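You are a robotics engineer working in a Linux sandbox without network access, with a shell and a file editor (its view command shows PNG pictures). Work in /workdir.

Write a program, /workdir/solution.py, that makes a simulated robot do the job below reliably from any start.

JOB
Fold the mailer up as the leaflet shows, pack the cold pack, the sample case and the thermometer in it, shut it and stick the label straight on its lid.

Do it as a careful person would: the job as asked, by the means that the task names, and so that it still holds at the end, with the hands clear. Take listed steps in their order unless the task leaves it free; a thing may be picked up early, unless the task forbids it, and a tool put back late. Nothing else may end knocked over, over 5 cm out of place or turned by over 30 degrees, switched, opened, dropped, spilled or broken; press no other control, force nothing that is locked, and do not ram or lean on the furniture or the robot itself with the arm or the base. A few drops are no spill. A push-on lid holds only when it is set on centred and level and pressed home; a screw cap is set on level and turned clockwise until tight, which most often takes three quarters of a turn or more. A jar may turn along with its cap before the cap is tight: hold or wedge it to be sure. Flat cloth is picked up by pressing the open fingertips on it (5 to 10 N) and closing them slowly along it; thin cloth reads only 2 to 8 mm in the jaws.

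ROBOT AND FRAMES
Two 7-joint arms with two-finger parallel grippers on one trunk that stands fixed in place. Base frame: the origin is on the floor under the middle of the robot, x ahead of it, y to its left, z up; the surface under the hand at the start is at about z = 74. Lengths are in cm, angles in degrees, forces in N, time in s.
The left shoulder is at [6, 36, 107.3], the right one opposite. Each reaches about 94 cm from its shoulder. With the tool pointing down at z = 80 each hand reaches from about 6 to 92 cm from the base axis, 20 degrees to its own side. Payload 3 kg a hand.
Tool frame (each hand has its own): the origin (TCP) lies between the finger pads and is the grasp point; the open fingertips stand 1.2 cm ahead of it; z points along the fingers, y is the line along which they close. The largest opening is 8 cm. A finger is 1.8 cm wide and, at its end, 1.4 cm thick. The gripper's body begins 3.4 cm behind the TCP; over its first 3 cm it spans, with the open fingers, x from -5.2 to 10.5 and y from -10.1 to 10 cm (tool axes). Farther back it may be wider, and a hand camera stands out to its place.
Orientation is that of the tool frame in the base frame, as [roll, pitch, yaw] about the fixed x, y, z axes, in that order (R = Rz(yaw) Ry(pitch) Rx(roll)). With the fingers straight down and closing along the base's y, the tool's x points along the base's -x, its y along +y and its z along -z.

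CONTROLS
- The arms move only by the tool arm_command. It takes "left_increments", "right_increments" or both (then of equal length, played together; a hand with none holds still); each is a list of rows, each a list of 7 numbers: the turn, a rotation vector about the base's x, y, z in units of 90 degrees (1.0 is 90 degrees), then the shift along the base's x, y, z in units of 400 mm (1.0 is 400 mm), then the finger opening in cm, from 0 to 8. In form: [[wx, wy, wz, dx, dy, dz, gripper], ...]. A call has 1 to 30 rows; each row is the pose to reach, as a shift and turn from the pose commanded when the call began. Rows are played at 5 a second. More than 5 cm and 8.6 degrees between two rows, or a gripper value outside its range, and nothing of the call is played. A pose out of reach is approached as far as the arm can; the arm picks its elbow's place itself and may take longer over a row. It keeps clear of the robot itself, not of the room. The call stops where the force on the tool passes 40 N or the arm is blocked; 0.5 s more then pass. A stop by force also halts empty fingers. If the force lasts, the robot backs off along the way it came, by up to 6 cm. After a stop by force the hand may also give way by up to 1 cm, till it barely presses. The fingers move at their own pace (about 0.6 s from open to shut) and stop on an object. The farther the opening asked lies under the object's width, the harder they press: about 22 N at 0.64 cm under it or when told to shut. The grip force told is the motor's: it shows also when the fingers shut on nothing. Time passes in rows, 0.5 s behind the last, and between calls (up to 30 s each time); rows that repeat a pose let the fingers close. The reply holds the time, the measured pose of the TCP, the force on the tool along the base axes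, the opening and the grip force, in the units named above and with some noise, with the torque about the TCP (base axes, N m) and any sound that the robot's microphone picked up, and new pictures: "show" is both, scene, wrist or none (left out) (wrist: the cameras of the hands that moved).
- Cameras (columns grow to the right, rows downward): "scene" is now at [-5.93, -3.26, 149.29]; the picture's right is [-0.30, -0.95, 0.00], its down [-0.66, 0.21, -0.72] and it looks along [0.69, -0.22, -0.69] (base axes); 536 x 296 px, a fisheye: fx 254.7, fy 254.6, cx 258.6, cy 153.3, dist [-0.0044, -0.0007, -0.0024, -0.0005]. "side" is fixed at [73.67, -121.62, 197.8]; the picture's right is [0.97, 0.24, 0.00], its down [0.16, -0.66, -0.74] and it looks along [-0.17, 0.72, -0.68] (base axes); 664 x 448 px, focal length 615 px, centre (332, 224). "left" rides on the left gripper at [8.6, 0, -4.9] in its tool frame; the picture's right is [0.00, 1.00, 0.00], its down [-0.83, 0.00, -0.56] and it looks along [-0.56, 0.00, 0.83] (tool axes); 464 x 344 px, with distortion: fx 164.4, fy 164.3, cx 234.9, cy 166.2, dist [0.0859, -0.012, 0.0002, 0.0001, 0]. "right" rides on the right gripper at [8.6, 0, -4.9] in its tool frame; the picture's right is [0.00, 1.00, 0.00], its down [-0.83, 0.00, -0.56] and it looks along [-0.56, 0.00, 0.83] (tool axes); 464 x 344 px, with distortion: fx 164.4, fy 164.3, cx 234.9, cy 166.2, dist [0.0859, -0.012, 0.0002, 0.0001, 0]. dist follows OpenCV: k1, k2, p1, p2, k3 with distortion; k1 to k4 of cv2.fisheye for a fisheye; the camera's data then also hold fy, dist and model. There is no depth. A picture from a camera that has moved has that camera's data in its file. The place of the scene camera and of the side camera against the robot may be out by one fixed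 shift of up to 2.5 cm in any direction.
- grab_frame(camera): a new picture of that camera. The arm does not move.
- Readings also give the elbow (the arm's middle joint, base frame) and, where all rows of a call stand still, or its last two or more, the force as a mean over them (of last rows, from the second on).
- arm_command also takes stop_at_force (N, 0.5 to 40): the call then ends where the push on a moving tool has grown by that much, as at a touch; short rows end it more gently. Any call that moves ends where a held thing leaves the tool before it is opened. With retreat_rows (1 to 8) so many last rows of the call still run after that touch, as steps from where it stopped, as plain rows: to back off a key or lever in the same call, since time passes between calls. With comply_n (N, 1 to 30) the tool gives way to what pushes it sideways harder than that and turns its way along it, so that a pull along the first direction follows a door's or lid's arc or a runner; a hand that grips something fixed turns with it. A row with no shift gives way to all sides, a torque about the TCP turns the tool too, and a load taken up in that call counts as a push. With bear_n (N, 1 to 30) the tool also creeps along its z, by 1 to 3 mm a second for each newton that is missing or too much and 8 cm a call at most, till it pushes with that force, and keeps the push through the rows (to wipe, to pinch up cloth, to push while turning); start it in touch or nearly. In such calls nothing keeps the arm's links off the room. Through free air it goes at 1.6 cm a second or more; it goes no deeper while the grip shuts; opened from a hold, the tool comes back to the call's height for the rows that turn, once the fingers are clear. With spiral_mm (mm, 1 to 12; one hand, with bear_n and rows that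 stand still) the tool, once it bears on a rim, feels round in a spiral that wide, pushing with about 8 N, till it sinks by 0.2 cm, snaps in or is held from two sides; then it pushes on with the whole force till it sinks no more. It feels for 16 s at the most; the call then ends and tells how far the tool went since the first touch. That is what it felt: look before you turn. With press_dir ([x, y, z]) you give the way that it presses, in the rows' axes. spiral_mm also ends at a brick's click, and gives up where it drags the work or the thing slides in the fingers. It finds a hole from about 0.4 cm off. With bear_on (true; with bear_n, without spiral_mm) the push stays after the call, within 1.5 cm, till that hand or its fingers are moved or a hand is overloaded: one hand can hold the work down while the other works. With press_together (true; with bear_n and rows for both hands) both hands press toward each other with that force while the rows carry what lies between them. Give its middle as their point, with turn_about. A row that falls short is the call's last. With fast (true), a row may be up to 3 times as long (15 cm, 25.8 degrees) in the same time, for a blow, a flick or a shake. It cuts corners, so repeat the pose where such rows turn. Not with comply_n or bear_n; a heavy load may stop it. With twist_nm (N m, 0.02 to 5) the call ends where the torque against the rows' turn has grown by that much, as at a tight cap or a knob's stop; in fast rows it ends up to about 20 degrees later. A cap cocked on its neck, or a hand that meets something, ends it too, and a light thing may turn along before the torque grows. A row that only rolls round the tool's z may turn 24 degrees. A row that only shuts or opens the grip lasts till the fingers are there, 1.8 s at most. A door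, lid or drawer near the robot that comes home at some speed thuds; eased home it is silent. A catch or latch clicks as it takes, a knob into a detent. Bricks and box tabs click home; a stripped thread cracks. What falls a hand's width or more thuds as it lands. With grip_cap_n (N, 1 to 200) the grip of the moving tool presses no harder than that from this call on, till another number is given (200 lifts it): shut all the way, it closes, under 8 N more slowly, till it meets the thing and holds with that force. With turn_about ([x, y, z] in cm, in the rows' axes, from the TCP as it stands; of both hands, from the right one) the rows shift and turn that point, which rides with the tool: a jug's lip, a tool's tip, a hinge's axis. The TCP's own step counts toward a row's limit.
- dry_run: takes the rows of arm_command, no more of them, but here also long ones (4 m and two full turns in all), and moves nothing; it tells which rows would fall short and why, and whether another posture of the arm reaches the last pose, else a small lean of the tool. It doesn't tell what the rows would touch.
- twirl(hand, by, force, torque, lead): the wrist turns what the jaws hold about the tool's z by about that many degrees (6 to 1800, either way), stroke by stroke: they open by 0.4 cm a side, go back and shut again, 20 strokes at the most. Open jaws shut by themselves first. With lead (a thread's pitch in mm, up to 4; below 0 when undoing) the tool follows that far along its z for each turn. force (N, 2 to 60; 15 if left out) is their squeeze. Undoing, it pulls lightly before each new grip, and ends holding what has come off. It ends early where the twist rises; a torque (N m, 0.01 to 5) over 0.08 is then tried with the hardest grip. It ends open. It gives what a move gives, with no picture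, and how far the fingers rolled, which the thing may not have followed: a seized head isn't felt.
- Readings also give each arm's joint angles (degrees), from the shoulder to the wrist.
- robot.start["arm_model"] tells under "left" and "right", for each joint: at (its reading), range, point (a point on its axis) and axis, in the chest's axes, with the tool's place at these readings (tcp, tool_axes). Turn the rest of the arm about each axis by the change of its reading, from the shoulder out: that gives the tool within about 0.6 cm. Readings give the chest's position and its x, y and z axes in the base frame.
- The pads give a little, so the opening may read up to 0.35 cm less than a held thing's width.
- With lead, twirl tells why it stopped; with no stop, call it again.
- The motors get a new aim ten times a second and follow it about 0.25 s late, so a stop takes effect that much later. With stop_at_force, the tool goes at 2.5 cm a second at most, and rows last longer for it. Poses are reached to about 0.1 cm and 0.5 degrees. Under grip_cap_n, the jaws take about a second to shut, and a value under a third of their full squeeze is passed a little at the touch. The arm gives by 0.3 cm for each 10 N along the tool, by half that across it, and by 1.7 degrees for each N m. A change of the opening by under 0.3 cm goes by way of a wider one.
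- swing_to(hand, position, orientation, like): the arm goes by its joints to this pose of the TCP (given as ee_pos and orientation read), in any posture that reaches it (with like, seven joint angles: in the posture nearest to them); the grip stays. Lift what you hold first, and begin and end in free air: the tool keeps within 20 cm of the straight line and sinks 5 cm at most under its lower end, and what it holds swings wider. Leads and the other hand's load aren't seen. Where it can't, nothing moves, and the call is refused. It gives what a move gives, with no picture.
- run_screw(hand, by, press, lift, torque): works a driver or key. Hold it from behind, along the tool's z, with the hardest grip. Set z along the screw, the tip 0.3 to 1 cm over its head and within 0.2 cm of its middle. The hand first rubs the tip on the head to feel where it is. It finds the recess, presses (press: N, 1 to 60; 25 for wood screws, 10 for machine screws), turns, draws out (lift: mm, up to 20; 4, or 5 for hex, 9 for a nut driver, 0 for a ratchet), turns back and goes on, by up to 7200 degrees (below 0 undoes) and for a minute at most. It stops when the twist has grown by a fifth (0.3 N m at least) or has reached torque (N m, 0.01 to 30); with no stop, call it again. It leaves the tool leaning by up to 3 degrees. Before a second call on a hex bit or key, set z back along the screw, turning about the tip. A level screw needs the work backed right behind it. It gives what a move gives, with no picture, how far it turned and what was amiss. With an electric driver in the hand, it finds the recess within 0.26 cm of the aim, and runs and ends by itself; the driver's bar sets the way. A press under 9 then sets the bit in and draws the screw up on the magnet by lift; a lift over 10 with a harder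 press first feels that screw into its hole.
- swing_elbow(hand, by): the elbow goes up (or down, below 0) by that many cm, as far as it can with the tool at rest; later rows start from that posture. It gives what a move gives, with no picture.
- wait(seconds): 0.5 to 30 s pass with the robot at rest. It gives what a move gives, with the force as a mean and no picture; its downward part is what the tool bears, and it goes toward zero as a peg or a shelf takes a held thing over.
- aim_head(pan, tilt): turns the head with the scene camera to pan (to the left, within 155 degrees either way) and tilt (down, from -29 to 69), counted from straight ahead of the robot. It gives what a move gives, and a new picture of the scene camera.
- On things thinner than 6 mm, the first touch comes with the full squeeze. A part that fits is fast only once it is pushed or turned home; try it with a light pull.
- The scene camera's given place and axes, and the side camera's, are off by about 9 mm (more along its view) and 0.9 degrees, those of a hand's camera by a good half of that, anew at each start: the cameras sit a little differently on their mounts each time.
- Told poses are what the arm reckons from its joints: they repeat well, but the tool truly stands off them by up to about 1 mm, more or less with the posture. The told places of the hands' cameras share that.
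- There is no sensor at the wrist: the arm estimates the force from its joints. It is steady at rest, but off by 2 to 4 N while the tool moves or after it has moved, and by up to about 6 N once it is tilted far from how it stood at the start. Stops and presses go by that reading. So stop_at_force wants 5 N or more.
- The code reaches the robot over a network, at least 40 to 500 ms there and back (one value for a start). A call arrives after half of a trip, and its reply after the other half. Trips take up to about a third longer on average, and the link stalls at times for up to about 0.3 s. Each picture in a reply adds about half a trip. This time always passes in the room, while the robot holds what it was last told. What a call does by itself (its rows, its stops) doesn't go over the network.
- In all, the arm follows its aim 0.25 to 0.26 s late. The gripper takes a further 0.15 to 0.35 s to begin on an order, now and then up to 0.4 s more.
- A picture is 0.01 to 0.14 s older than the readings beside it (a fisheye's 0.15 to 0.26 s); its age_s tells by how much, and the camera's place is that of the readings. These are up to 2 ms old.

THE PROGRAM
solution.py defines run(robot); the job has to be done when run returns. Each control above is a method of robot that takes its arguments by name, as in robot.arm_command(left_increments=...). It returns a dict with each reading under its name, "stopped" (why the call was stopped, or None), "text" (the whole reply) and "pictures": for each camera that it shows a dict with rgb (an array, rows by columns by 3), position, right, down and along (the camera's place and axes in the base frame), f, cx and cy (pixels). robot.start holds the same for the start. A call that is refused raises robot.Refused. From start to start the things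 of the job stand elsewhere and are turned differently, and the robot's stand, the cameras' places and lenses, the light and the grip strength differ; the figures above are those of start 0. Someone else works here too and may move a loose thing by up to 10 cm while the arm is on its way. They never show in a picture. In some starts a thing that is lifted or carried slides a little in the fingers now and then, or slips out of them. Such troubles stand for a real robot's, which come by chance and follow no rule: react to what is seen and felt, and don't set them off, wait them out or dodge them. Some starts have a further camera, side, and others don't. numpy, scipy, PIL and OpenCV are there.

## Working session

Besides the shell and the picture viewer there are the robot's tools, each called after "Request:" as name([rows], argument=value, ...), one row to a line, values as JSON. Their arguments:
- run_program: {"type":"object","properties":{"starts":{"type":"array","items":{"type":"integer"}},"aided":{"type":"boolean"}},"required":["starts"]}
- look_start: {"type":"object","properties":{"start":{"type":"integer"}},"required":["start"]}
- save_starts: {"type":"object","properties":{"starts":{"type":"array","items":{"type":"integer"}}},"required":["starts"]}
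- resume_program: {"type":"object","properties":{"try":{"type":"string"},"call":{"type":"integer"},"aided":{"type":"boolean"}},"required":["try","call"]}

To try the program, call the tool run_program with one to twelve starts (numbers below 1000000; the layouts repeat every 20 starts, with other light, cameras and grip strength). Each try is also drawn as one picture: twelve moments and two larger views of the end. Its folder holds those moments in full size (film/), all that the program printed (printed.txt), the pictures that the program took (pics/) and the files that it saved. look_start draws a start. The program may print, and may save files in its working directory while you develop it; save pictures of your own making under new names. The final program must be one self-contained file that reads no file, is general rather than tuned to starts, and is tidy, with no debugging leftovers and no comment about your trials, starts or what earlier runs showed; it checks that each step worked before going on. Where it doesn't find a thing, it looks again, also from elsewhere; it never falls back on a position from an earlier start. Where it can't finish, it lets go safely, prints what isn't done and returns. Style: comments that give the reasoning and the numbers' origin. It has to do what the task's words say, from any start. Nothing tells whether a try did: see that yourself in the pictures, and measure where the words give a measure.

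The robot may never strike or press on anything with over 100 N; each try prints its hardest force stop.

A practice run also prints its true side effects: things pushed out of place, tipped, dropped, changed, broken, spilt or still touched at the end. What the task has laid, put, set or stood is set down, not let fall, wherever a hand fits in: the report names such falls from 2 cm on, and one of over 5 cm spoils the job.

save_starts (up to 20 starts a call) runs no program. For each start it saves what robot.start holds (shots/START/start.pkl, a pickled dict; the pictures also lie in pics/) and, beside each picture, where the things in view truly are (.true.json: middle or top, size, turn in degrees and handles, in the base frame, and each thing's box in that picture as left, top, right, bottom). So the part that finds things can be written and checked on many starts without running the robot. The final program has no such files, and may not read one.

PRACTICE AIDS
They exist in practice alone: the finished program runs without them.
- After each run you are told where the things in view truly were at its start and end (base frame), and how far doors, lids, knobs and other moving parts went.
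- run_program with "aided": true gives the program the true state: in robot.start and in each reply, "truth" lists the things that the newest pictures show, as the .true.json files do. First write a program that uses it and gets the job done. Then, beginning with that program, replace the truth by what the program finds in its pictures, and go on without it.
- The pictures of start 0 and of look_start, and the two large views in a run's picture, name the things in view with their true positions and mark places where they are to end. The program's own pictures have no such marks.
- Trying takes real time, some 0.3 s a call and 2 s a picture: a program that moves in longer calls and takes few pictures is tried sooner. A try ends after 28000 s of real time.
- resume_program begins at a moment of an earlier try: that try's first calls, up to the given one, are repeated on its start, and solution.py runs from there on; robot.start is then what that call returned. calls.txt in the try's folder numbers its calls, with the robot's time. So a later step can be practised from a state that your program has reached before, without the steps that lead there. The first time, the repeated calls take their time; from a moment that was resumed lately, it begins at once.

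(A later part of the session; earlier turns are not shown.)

View /workdir/pics/m.png

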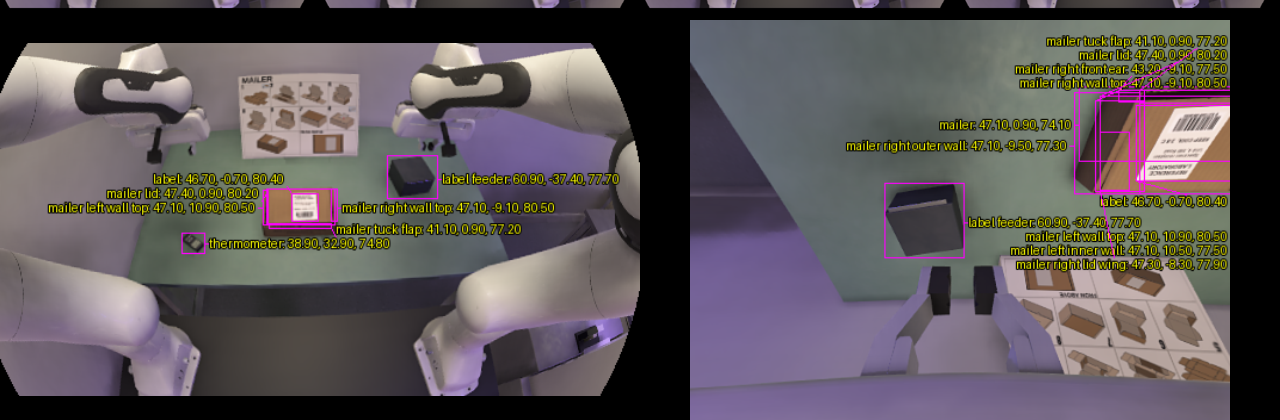

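Request:
run_program(starts=[20,23,27,28,29,34], aided=true)

```text
start 20: the program ran to its end; ended at 203 s after 136 calls; force stops 0; side effects: none; picture: runs/072_start20/film.png
truly, at the start (base frame, cm): mailer middle [49.9, 4.4, 74.1], turned 162.0 degrees; cold pack middle [59.8, 40.0, 74.9], turned -135.0 degrees; mailer inside top [49.7, 4.0, 74.3], turned 162.0 degrees; sample case middle [45.7, 44.7, 75.0], turned -59.0 degrees; thermometer middle [53.7, 23.0, 74.8], turned 170.0 degrees; label middle [50.3, -37.3, 81.5], turned -69.0 degrees; mailer back wall middle [46.9, -4.7, 74.1], turned to -0.0 degrees (shut 90.0, open 0.0); mailer left back ear middle [59.2, -8.5, 74.1], turned to 0.0 degrees (shut 90.0, open 0.0); mailer left outer wall middle [62.7, 0.3, 74.1], turned to 0.0 degrees (shut 90.0, open 0.0); mailer lid middle [44.1, -13.6, 74.1], turned to 0.0 degrees (shut 90.0, open 0.0); mailer left lid wing middle [55.0, -17.3, 74.1], turned to 0.0 degrees (shut 90.0, open 0.0); mailer left wall top middle [66.0, -0.8, 74.1], turned to 0.0 degrees (shut 90.0, open 0.0); mailer left inner wall middle [69.3, -1.8, 74.1], turned to 0.0 degrees (shut 90.0, open 0.0); mailer front wall middle [52.8, 13.5, 74.1], turned to 0.0 degrees (shut 90.0, open 0.0); mailer right back ear middle [34.7, -0.6, 74.1], turned to 0.0 degrees (shut 90.0, open 0.0); mailer left front ear middle [65.0, 9.5, 74.1], turned to -0.0 degrees (shut 90.0, open 0.0)
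truly, at the end (base frame, cm): mailer middle [42.3, 0.7, 74.2], turned -121.0 degrees; cold pack middle [59.8, 40.0, 74.9], turned -135.0 degrees; mailer inside top [42.7, 0.5, 74.3], turned -121.0 degrees; sample case middle [45.7, 44.7, 75.0], turned -59.0 degrees; thermometer middle [61.0, 29.0, 74.8], turned 170.0 degrees; label middle [50.3, -37.3, 81.5], turned -69.0 degrees; mailer front wall middle [35.4, 4.8, 76.8], turned to 58.2 degrees (shut 90.0, open 0.0); mailer left front ear middle [42.0, 15.8, 76.7], turned to 0.0 degrees (shut 90.0, open 0.0); label feeder middle [53.6, -36.1, 77.7], turned -69.0 degrees; mailer left outer wall middle [49.2, 12.3, 74.2], turned to 0.2 degrees (shut 90.0, open 0.0); mailer back wall middle [50.6, -4.2, 74.2], turned to -0.0 degrees (shut 90.0, open 0.0); mailer left wall top middle [51.0, 15.3, 74.2], turned to -0.0 degrees (shut 90.0, open 0.0); mailer left back ear middle [57.0, 7.0, 74.2], turned to 0.3 degrees (shut 90.0, open 0.0); mailer right front ear middle [28.9, -6.3, 76.7], turned to -0.0 degrees (shut 90.0, open 0.0); mailer left inner wall middle [52.7, 18.3, 74.2], turned to -0.0 degrees (shut 90.0, open 0.0); mailer right outer wall middle [35.5, -10.9, 74.2], turned to 0.1 degrees (shut 90.0, open 0.0)
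truly, parts that move: mailer back wall turns from 90 (shut) to 0 (open) degrees: -0 at the start, -0 to 1.2 on the way, -0 at the end; mailer left back ear turns from 90 (shut) to 0 (open) degrees: 0 at the start, 0 to 0.3 on the way, 0.3 at the end; mailer left outer wall turns from 90 (shut) to 0 (open) degrees: 0 at the start, 0 to 0.2 on the way, 0.2 at the end; mailer lid turns from 90 (shut) to 0 (open) degrees: 0 at the start, 0 to 0 on the way, -0 at the end; mailer left lid wing turns from 90 (shut) to 0 (open) degrees: 0 at the start, 0 to 0 on the way, 0 at the end; mailer left wall top turns from 90 (shut) to 0 (open) degrees: 0 at the start, 0 to 0 on the way, -0 at the end; mailer left inner wall turns from 90 (shut) to 0 (open) degrees: 0 at the start, 0 to 0 on the way, -0 at the end; mailer front wall turns from 90 (shut) to 0 (open) degrees: 0 at the start, 0 to 85.4 on the way, 58.2 at the end

start 23: the program ran to its end; ended at 322 s after 198 calls; force stops 1, the hardest at 44 N; side effects: none; picture: runs/072_start23/film.png
truly, at the start (base frame, cm): mailer middle [53.0, -7.0, 74.1], turned 91.0 degrees; cold pack middle [58.0, 27.2, 74.9], turned -149.0 degrees; mailer inside top [52.6, -7.0, 74.3], turned 91.0 degrees; sample case middle [40.2, 41.2, 75.0], turned -103.0 degrees; thermometer middle [38.9, 20.8, 74.8], turned -99.0 degrees; label middle [35.3, -35.4, 81.5], turned -125.0 degrees; mailer left front ear middle [62.6, -19.7, 74.1], turned to -0.0 degrees (shut 90.0, open 0.0); mailer left outer wall middle [53.2, -20.5, 74.1], turned to 0.0 degrees (shut 90.0, open 0.0); mailer left wall top middle [53.2, -24.0, 74.1], turned to 0.0 degrees (shut 90.0, open 0.0); mailer front wall middle [62.5, -6.8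, 74.1], turned to 0.0 degrees (shut 90.0, open 0.0); mailer left inner wall middle [53.3, -27.4, 74.1], turned to 0.0 degrees (shut 90.0, open 0.0); mailer left back ear middle [43.7, -20.0, 74.1], turned to 0.0 degrees (shut 90.0, open 0.0); mailer leaflet middle [77.0, 4.7, 87.3], turned -88.0 degrees; mailer back wall middle [43.4, -7.1, 74.1], turned to -0.0 degrees (shut 90.0, open 0.0); mailer right front ear middle [62.2, 6.0, 74.1], turned to -0.0 degrees (shut 90.0, open 0.0); mailer right outer wall middle [52.7, 6.5, 74.1], turned to 0.0 degrees (shut 90.0, open 0.0)
truly, at the end (base frame, cm): mailer middle [37.8, -3.7, 74.2], turned -88.0 degrees; cold pack middle [58.0, 27.2, 74.9], turned -149.0 degrees; mailer inside top [38.2, -3.7, 74.3], turned -88.0 degrees; sample case middle [40.2, 41.2, 75.0], turned -103.0 degrees; thermometer middle [34.3, 28.9, 74.8], turned -99.0 degrees; label middle [35.3, -35.5, 81.5], turned -125.0 degrees; mailer right front ear middle [30.1, -16.8, 76.7], turned to -0.0 degrees (shut 90.0, open 0.0); mailer front wall middle [29.7, -3.9, 76.8], turned to 55.4 degrees (shut 90.0, open 0.0); mailer right outer wall middle [38.2, -17.2, 74.2], turned to 0.1 degrees (shut 90.0, open 0.0); mailer right wall top middle [38.3, -20.7, 74.2], turned to -0.1 degrees (shut 90.0, open 0.0); mailer right back ear middle [47.5, -16.3, 74.9], turned to 0.6 degrees (shut 90.0, open 0.0); mailer back wall middle [47.3, -3.4, 74.9], turned to 14.0 degrees (shut 90.0, open 0.0); mailer right inner wall middle [38.4, -24.1, 74.2], turned to -0.1 degrees (shut 90.0, open 0.0); mailer left front ear middle [29.4, 9.0, 76.7], turned to 0.0 degrees (shut 90.0, open 0.0); mailer left outer wall middle [37.5, 9.8, 74.2], turned to 0.0 degrees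 (shut 90.0, open 0.0); mailer right lid wing middle [56.8, -14.7, 77.2], turned to 0.6 degrees (shut 90.0, open 0.0)
truly, parts that move: mailer left front ear turns from 90 (shut) to 0 (open) degrees: -0 at the start, -0 to -0 on the way, 0 at the end; mailer left outer wall turns from 90 (shut) to 0 (open) degrees: 0 at the start, 0 to 0.6 on the way, 0 at the end; mailer left wall top turns from 90 (shut) to 0 (open) degrees: 0 at the start, 0 to 0.1 on the way, 0.1 at the end; mailer front wall turns from 90 (shut) to 0 (open) degrees: 0 at the start, 0 to 86.3 on the way, 55.4 at the end; mailer left inner wall turns from 90 (shut) to 0 (open) degrees: 0 at the start, 0 to 0 on the way, 0 at the end; mailer left back ear turns from 90 (shut) to 0 (open) degrees: 0 at the start, 0 to 0.5 on the way, 0.5 at the end; mailer back wall turns from 90 (shut) to 0 (open) degrees: -0 at the start, -0.1 to 43.2 on the way, 14 at the end; mailer right front ear turns from 90 (shut) to 0 (open) degrees: -0 at the start, -0 to -0 on the way, -0 at the end

start 27: the program crashed; ended at 818 s after 400 calls; force stops 0; side effects: send cold is still touched; picture: runs/072_start27/film.png
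truly, at the start (base frame, cm): mailer middle [33.6, -3.5, 74.1], turned -101.0 degrees; cold pack middle [55.7, 29.5, 74.9], turned 17.0 degrees; mailer inside top [34.0, -3.5, 74.3], turned -101.0 degrees; sample case middle [29.1, 49.3, 75.0], turned -103.0 degrees; thermometer middle [27.1, 37.9, 74.8], turned 59.0 degrees; label middle [35.0, -34.9, 81.5], turned -88.0 degrees; mailer lid middle [52.2, -7.0, 74.1], turned to -0.0 degrees (shut 90.0, open 0.0); mailer tuck flap middle [61.1, -8.7, 74.1], turned to -0.0 degrees (shut 90.0, open 0.0); mailer back wall middle [43.0, -5.3, 74.1], turned to -0.0 degrees (shut 90.0, open 0.0); mailer right lid wing middle [50.2, -18.4, 74.1], turned to 0.0 degrees (shut 90.0, open 0.0); mailer left lid wing middle [54.5, 4.3, 74.1], turned to 0.0 degrees (shut 90.0, open 0.0); mailer right back ear middle [40.5, -17.9, 74.1], turned to 0.0 degrees (shut 90.0, open 0.0); mailer left back ear middle [45.3, 7.4, 74.1], turned to 0.0 degrees (shut 90.0, open 0.0); mailer leaflet middle [79.6, 0.0, 87.3], turned -90.0 degrees; mailer right outer wall middle [31.1, -16.7, 74.1], turned to 0.0 degrees (shut 90.0, open 0.0); mailer right wall top middle [30.4, -20.1, 74.1], turned to 0.0 degrees (shut 90.0, open 0.0)
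truly, at the end (base frame, cm): mailer middle [48.2, -3.1, 74.1], turned -90.0 degrees; cold pack middle [58.1, 32.7, 84.5], turned 17.0 degrees; mailer inside top [48.6, -3.1, 74.3], turned -90.0 degrees; sample case middle [29.1, 49.3, 75.0], turned -103.0 degrees; thermometer middle [27.1, 37.9, 74.8], turned 59.0 degrees; label middle [35.0, -34.9, 81.5], turned -88.0 degrees; mailer right lid wing middle [55.7, -14.6, 86.8], turned to 0.2 degrees (shut 90.0, open 0.0); mailer right wall top middle [48.2, -13.1, 80.5], turned to 79.6 degrees (shut 90.0, open 0.0); mailer tuck flap middle [56.4, -3.0, 95.6], turned to 0.5 degrees (shut 90.0, open 0.0); mailer right outer wall middle [48.2, -13.4, 77.3], turned to 89.6 degrees (shut 90.0, open 0.0); mailer right inner wall middle [48.2, -12.7, 77.5], turned to 99.7 degrees (shut 90.0, open 0.0); mailer right back ear middle [52.0, -13.0, 77.4], turned to 89.5 degrees (shut 90.0, open 0.0); mailer left lid wing middle [55.6, 8.5, 86.8], turned to 0.5 degrees (shut 90.0, open 0.0); mailer lid middle [55.7, -3.0, 86.7], turned to -0.2 degrees (shut 90.0, open 0.0); label feeder middle [38.6, -34.8, 77.7], turned -88.0 degrees; mailer left back ear middle [51.9, 7.0, 77.4], turned to 89.5 degrees (shut 90.0, open 0.0)
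truly, parts that move: mailer lid turns from 90 (shut) to 0 (open) degrees: -0 at the start, -0.4 to 5.9 on the way, -0.2 at the end; mailer tuck flap turns from 90 (shut) to 0 (open) degrees: -0 at the start, -0 to 0.7 on the way, 0.5 at the end; mailer back wall turns from 90 (shut) to 0 (open) degrees: -0 at the start, -0 to 99.3 on the way, 85.2 at the end; mailer right lid wing turns from 90 (shut) to 0 (open) degrees: 0 at the start, 0 to 0.3 on the way, 0.2 at the end; mailer left lid wing turns from 90 (shut) to 0 (open) degrees: 0 at the start, 0 to 0.8 on the way, 0.5 at the end; mailer right back ear turns from 90 (shut) to 0 (open) degrees: 0 at the start, -0.2 to 163.8 on the way, 89.5 at the end; mailer left back ear turns from 90 (shut) to 0 (open) degrees: 0 at the start, 0 to 171.1 on the way, 89.5 at the end; mailer right outer wall turns from 90 (shut) to 0 (open) degrees: 0 at the start, -0.6 to 90.4 on the way, 89.6 at the end
Traceback (most recent call last):
  File "solution.py", line 1676, in run
    step(*args)
    ~~~~^^^^^^^
  File "solution.py", line 1798, in f
    try: step(*a)
         ~~~~^^^^
  File "solution.py", line 1450, in pack
    box = self.approach('left', lambda box: box.pose(spot, R))
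  File "solution.py", line 1001, in approach
    self.watch(OTHER[hand])
    ~~~~~~~~~~^^^^^^^^^^^^^
  File "solution.py", line 981, in watch
    view = self.rig.look_at(hand, self.box.point([0, 2, 4]) - 3 * s * Y, -s * azimuth, pitch, distance)
  File "solution.py", line 613, in look_at
    return self.look(hand)
           ~~~~~~~~~^^^^^^
  File "solution.py", line 1762, in look
    pickle.dump(r,open(f'k{COUNT[0]:03d}.pkl','wb'))
    ~~~~~~~~~~~^^^^^^^^^^^^^^^^^^^^^^^^^^^^^^^^^^^^^
_pickle.PicklingError: Can't pickle <class '<run_path>.Pose'>: import of module '<run_path>' failed

start 28: the program ran to its end; ended at 612 s after 355 calls; force stops 2, the hardest at 40 N; side effects: none; picture: runs/072_start28/film.png
truly, at the start (base frame, cm): mailer middle [37.8, -4.3, 74.1], turned -78.0 degrees; cold pack middle [33.5, 32.3, 74.9], turned 127.0 degrees; mailer inside top [38.2, -4.2, 74.3], turned -78.0 degrees; sample case middle [51.3, 37.5, 75.0], turned -67.0 degrees; thermometer middle [43.9, 47.2, 74.8], turned -26.0 degrees; label middle [60.2, -28.3, 81.5], turned -61.0 degrees; mailer back wall middle [47.2, -2.3, 74.1], turned to -0.0 degrees (shut 90.0, open 0.0); mailer front wall middle [28.5, -6.3, 74.1], turned to 0.0 degrees (shut 90.0, open 0.0); mailer left outer wall middle [35.0, 8.9, 74.1], turned to 0.0 degrees (shut 90.0, open 0.0); mailer right outer wall middle [40.6, -17.5, 74.1], turned to 0.0 degrees (shut 90.0, open 0.0); mailer left back ear middle [44.4, 10.2, 74.1], turned to 0.0 degrees (shut 90.0, open 0.0); mailer right back ear middle [49.7, -14.9, 74.1], turned to 0.0 degrees (shut 90.0, open 0.0); mailer lid middle [56.4, -0.4, 74.1], turned to -0.0 degrees (shut 90.0, open 0.0); mailer left wall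 top middle [34.3, 12.3, 74.1], turned to 0.0 degrees (shut 90.0, open 0.0); mailer right wall top middle [41.3, -20.9, 74.1], turned to 0.0 degrees (shut 90.0, open 0.0); mailer left front ear middle [26.0, 6.3, 74.1], turned to -0.0 degrees (shut 90.0, open 0.0)
truly, at the end (base frame, cm): mailer middle [48.3, -2.2, 74.1], turned -88.0 degrees; cold pack middle [32.8, 39.9, 74.9], turned 127.0 degrees; mailer inside top [48.7, -2.2, 74.3], turned -88.0 degrees; sample case middle [57.6, 38.9, 75.0], turned -67.0 degrees; thermometer middle [43.9, 47.2, 74.8], turned -26.0 degrees; label middle [60.2, -28.3, 81.5], turned -61.0 degrees; mailer right lid wing middle [61.0, -13.2, 85.4], turned to -1.4 degrees (shut 90.0, open 0.0); mailer right inner wall middle [49.1, -22.6, 74.3], turned to -0.0 degrees (shut 90.0, open 0.0); mailer left wall top middle [47.7, 12.7, 78.8], turned to 51.9 degrees (shut 90.0, open 0.0); mailer left lid wing middle [60.0, 9.8, 85.4], turned to 0.2 degrees (shut 90.0, open 0.0); mailer right front ear middle [43.1, -14.0, 78.0], turned to 56.7 degrees (shut 90.0, open 0.0); label feeder middle [63.3, -26.5, 77.7], turned -61.0 degrees; mailer left inner wall middle [47.8, 9.9, 80.5], turned to 59.4 degrees (shut 90.0, open 0.0); mailer right wall top middle [49.0, -19.2, 74.2], turned to 0.1 degrees (shut 90.0, open 0.0); mailer right back ear middle [54.3, -13.4, 78.0], turned to 60.0 degrees (shut 90.0, open 0.0); mailer right outer wall middle [48.9, -15.7, 74.2], turned to 0.6 degrees (shut 90.0, open 0.0)
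truly, parts that move: mailer back wall turns from 90 (shut) to 0 (open) degrees: -0 at the start, -0 to 98.9 on the way, 62.9 at the end; mailer front wall turns from 90 (shut) to 0 (open) degrees: 0 at the start, -19.8 to 122 on the way, 61.4 at the end; mailer left outer wall turns from 90 (shut) to 0 (open) degrees: 0 at the start, 0 to 93.6 on the way, 43.6 at the end; mailer right outer wall turns from 90 (shut) to 0 (open) degrees: 0 at the start, -0.6 to 1.7 on the way, 0.6 at the end; mailer left back ear turns from 90 (shut) to 0 (open) degrees: 0 at the start, 0 to 170.8 on the way, 87.4 at the end; mailer right back ear turns from 90 (shut) to 0 (open) degrees: 0 at the start, -0.1 to 135 on the way, 60 at the end; mailer lid turns from 90 (shut) to 0 (open) degrees: -0 at the start, -0.5 to 0.7 on the way, -0.1 at the end; mailer left wall top turns from 90 (shut) to 0 (open) degrees: 0 at the start, 0 to 99.5 on the way, 51.9 at the end

start 29: the program crashed; ended at 576 s after 281 calls; force stops 0; side effects: send cold is still touched; picture: runs/072_start29/film.png
truly, at the start (base frame, cm): mailer middle [51.7, -2.6, 74.1], turned -85.0 degrees; cold pack middle [73.6, 22.5, 74.9], turned -68.0 degrees; mailer inside top [52.1, -2.6, 74.3], turned -85.0 degrees; sample case middle [61.6, 32.2, 75.0], turned -71.0 degrees; thermometer middle [43.3, 40.1, 74.8], turned -149.0 degrees; label middle [49.9, -40.9, 81.5], turned -92.0 degrees; mailer right back ear middle [62.2, -14.6, 74.1], turned to 0.0 degrees (shut 90.0, open 0.0); mailer right lid wing middle [71.7, -12.5, 74.1], turned to 0.0 degrees (shut 90.0, open 0.0); mailer back wall middle [61.2, -1.8, 74.1], turned to -0.0 degrees (shut 90.0, open 0.0); mailer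 right outer wall middle [52.9, -16.1, 74.1], turned to 0.0 degrees (shut 90.0, open 0.0); mailer lid middle [70.6, -1.0, 74.1], turned to 0.0 degrees (shut 90.0, open 0.0); mailer right wall top middle [53.2, -19.6, 74.1], turned to 0.0 degrees (shut 90.0, open 0.0); mailer right inner wall middle [53.5, -23.0, 74.1], turned to 0.0 degrees (shut 90.0, open 0.0); mailer left inner wall middle [49.9, 17.7, 74.1], turned to 0.0 degrees (shut 90.0, open 0.0); mailer tuck flap middle [79.6, -0.2, 74.1], turned to -0.0 degrees (shut 90.0, open 0.0); mailer left wall top middle [50.2, 14.3, 74.1], turned to 0.0 degrees (shut 90.0, open 0.0)
truly, at the end (base frame, cm): mailer middle [48.1, -3.0, 74.1], turned -90.0 degrees; cold pack middle [73.6, 22.5, 84.4], turned -68.0 degrees; mailer inside top [48.5, -3.0, 74.3], turned -90.0 degrees; sample case middle [61.6, 32.2, 75.0], turned -71.0 degrees; thermometer middle [43.3, 40.1, 74.8], turned -149.0 degrees; label middle [49.9, -40.9, 81.5], turned -92.0 degrees; mailer right lid wing middle [55.5, -14.5, 86.8], turned to 0.1 degrees (shut 90.0, open 0.0); mailer right wall top middle [48.1, -13.0, 80.5], turned to 80.3 degrees (shut 90.0, open 0.0); mailer tuck flap middle [56.1, -3.0, 95.7], turned to 0.0 degrees (shut 90.0, open 0.0); mailer left lid wing middle [55.4, 8.6, 86.8], turned to 0.2 degrees (shut 90.0, open 0.0); mailer right outer wall middle [48.1, -13.4, 77.3], turned to 89.6 degrees (shut 90.0, open 0.0); mailer right inner wall middle [48.1, -12.6, 77.5], turned to 99.0 degrees (shut 90.0, open 0.0); mailer lid middle [55.5, -3.0, 86.7], turned to 0.4 degrees (shut 90.0, open 0.0); mailer left back ear middle [51.9, 7.0, 77.4], turned to 89.5 degrees (shut 90.0, open 0.0); mailer front wall middle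 [41.6, -3.0, 77.3], turned to 87.2 degrees (shut 90.0, open 0.0); label feeder middle [53.5, -41.1, 77.7], turned -92.0 degrees
truly, parts that move: mailer right back ear turns from 90 (shut) to 0 (open) degrees: 0 at the start, -0.1 to 163.5 on the way, 89.5 at the end; mailer right lid wing turns from 90 (shut) to 0 (open) degrees: 0 at the start, 0 to 0.2 on the way, 0.1 at the end; mailer back wall turns from 90 (shut) to 0 (open) degrees: -0 at the start, -0 to 97.8 on the way, 85.5 at the end; mailer right outer wall turns from 90 (shut) to 0 (open) degrees: 0 at the start, -0.7 to 90.4 on the way, 89.6 at the end; mailer lid turns from 90 (shut) to 0 (open) degrees: 0 at the start, -0.1 to 0.6 on the way, 0.4 at the end; mailer right wall top turns from 90 (shut) to 0 (open) degrees: 0 at the start, 0 to 95.8 on the way, 80.3 at the end; mailer right inner wall turns from 90 (shut) to 0 (open) degrees: 0 at the start, 0 to 112.4 on the way, 99 at the end; mailer left inner wall turns from 90 (shut) to 0 (open) degrees: 0 at the start, 0 to 112.2 on the way, 98.5 at the end
Traceback (most recent call last):
  File "solution.py", line 1676, in run
    step(*args)
    ~~~~^^^^^^^
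  File "solution.py", line 1798, in f
    try: step(*a)
         ~~~~^^^^
  File "solution.py", line 1450, in pack
    box = self.approach('left', lambda box: box.pose(spot, R))
  File "solution.py", line 1001, in approach
    self.watch(OTHER[hand])
    ~~~~~~~~~~^^^^^^^^^^^^^
  File "solution.py", line 981, in watch
    view = self.rig.look_at(hand, self.box.point([0, 2, 4]) - 3 * s * Y, -s * azimuth, pitch, distance)
  File "solution.py", line 613, in look_at
    return self.look(hand)
           ~~~~~~~~~^^^^^^
  File "solution.py", line 1762, in look
    pickle.dump(r,open(f'k{COUNT[0]:03d}.pkl','wb'))
    ~~~~~~~~~~~^^^^^^^^^^^^^^^^^^^^^^^^^^^^^^^^^^^^^
_pickle.PicklingError: Can't pickle <class '<run_path>.Pose'>: import of module '<run_path>' failed

start 34: the program crashed; ended at 616 s after 295 calls; force stops 0; side effects: send cold is still touched; picture: runs/072_start34/film.png
truly, at the start (base frame, cm): mailer middle [47.9, 1.3, 74.1], turned -91.0 degrees; cold pack middle [53.4, 35.4, 74.9], turned -168.0 degrees; mailer inside top [48.3, 1.3, 74.3], turned -91.0 degrees; sample case middle [60.3, 22.5, 75.0], turned -105.0 degrees; thermometer middle [62.5, 43.3, 74.8], turned 110.0 degrees; label middle [47.3, -37.3, 81.5], turned -74.0 degrees; mailer right back ear middle [57.0, -11.8, 74.1], turned to 0.0 degrees (shut 90.0, open 0.0); mailer right outer wall middle [47.5, -12.2, 74.1], turned to 0.0 degrees (shut 90.0, open 0.0); mailer right wall top middle [47.4, -15.7, 74.1], turned to 0.0 degrees (shut 90.0, open 0.0); mailer right inner wall middle [47.4, -19.1, 74.1], turned to 0.0 degrees (shut 90.0, open 0.0); mailer right lid wing middle [66.7, -10.8, 74.1], turned to 0.0 degrees (shut 90.0, open 0.0); mailer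 back wall middle [57.4, 1.0, 74.1], turned to -0.0 degrees (shut 90.0, open 0.0); mailer left inner wall middle [48.4, 21.7, 74.1], turned to 0.0 degrees (shut 90.0, open 0.0); mailer right front ear middle [38.1, -11.3, 74.1], turned to -0.0 degrees (shut 90.0, open 0.0); mailer left wall top middle [48.3, 18.3, 74.1], turned to 0.0 degrees (shut 90.0, open 0.0); mailer lid middle [66.8, 0.8, 74.1], turned to -0.0 degrees (shut 90.0, open 0.0)
truly, at the end (base frame, cm): mailer middle [48.1, -2.9, 74.1], turned -90.0 degrees; cold pack middle [53.5, 35.4, 84.5], turned -168.0 degrees; mailer inside top [48.5, -2.9, 74.3], turned -90.0 degrees; sample case middle [63.9, 29.0, 75.0], turned -105.0 degrees; thermometer middle [62.5, 43.3, 74.8], turned 110.0 degrees; label middle [47.3, -37.3, 81.5], turned -74.0 degrees; mailer right lid wing middle [55.4, -14.4, 86.8], turned to 0.5 degrees (shut 90.0, open 0.0); mailer right wall top middle [48.1, -12.9, 80.5], turned to 80.2 degrees (shut 90.0, open 0.0); mailer tuck flap middle [56.1, -2.9, 95.7], turned to 0.0 degrees (shut 90.0, open 0.0); mailer right outer wall middle [48.1, -13.3, 77.3], turned to 89.6 degrees (shut 90.0, open 0.0); mailer right inner wall middle [48.1, -12.6, 77.5], turned to 99.0 degrees (shut 90.0, open 0.0); mailer lid middle [55.4, -2.9, 86.7], turned to -0.1 degrees (shut 90.0, open 0.0); label feeder middle [50.7, -36.3, 77.7], turned -74.0 degrees; mailer left lid wing middle [55.4, 8.7, 86.8], turned to 0.1 degrees (shut 90.0, open 0.0); mailer front wall middle [41.5, -2.9, 77.3], turned to 87.3 degrees (shut 90.0, open 0.0); mailer left wall top middle [48.1, 7.1, 80.5], turned to 80.8 degrees (shut 90.0, open 0.0)
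truly, parts that move: mailer right back ear turns from 90 (shut) to 0 (open) degrees: 0 at the start, 0 to 162.7 on the way, 89.5 at the end; mailer right outer wall turns from 90 (shut) to 0 (open) degrees: 0 at the start, -0.5 to 90.4 on the way, 89.6 at the end; mailer right wall top turns from 90 (shut) to 0 (open) degrees: 0 at the start, 0 to 98 on the way, 80.2 at the end; mailer right inner wall turns from 90 (shut) to 0 (open) degrees: 0 at the start, 0 to 109.8 on the way, 99 at the end; mailer right lid wing turns from 90 (shut) to 0 (open) degrees: 0 at the start, 0 to 0.7 on the way, 0.5 at the end; mailer back wall turns from 90 (shut) to 0 (open) degrees: -0 at the start, -0.1 to 135.2 on the way, 85.9 at the end; mailer left inner wall turns from 90 (shut) to 0 (open) degrees: 0 at the start, 0 to 109.6 on the way, 98.5 at the end; mailer right front ear turns from 90 (shut) to 0 (open) degrees: -0 at the start, -0 to 172 on the way, 89.6 at the end
Traceback (most recent call last):
  File "solution.py", line 1676, in run
    step(*args)
    ~~~~^^^^^^^
  File "solution.py", line 1798, in f
    try: step(*a)
         ~~~~^^^^
  File "solution.py", line 1450, in pack
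    box = self.approach('left', lambda box: box.pose(spot, R))
  File "solution.py", line 1001, in approach
    self.watch(OTHER[hand])
    ~~~~~~~~~~^^^^^^^^^^^^^
  File "solution.py", line 981, in watch
    view = self.rig.look_at(hand, self.box.point([0, 2, 4]) - 3 * s * Y, -s * azimuth, pitch, distance)
  File "solution.py", line 613, in look_at
    return self.look(hand)
           ~~~~~~~~~^^^^^^
  File "solution.py", line 1762, in look
    pickle.dump(r,open(f'k{COUNT[0]:03d}.pkl','wb'))
    ~~~~~~~~~~~^^^^^^^^^^^^^^^^^^^^^^^^^^^^^^^^^^^^^
_pickle.PicklingError: Can't pickle <class '<run_path>.Pose'>: import of module '<run_path>' failed
```

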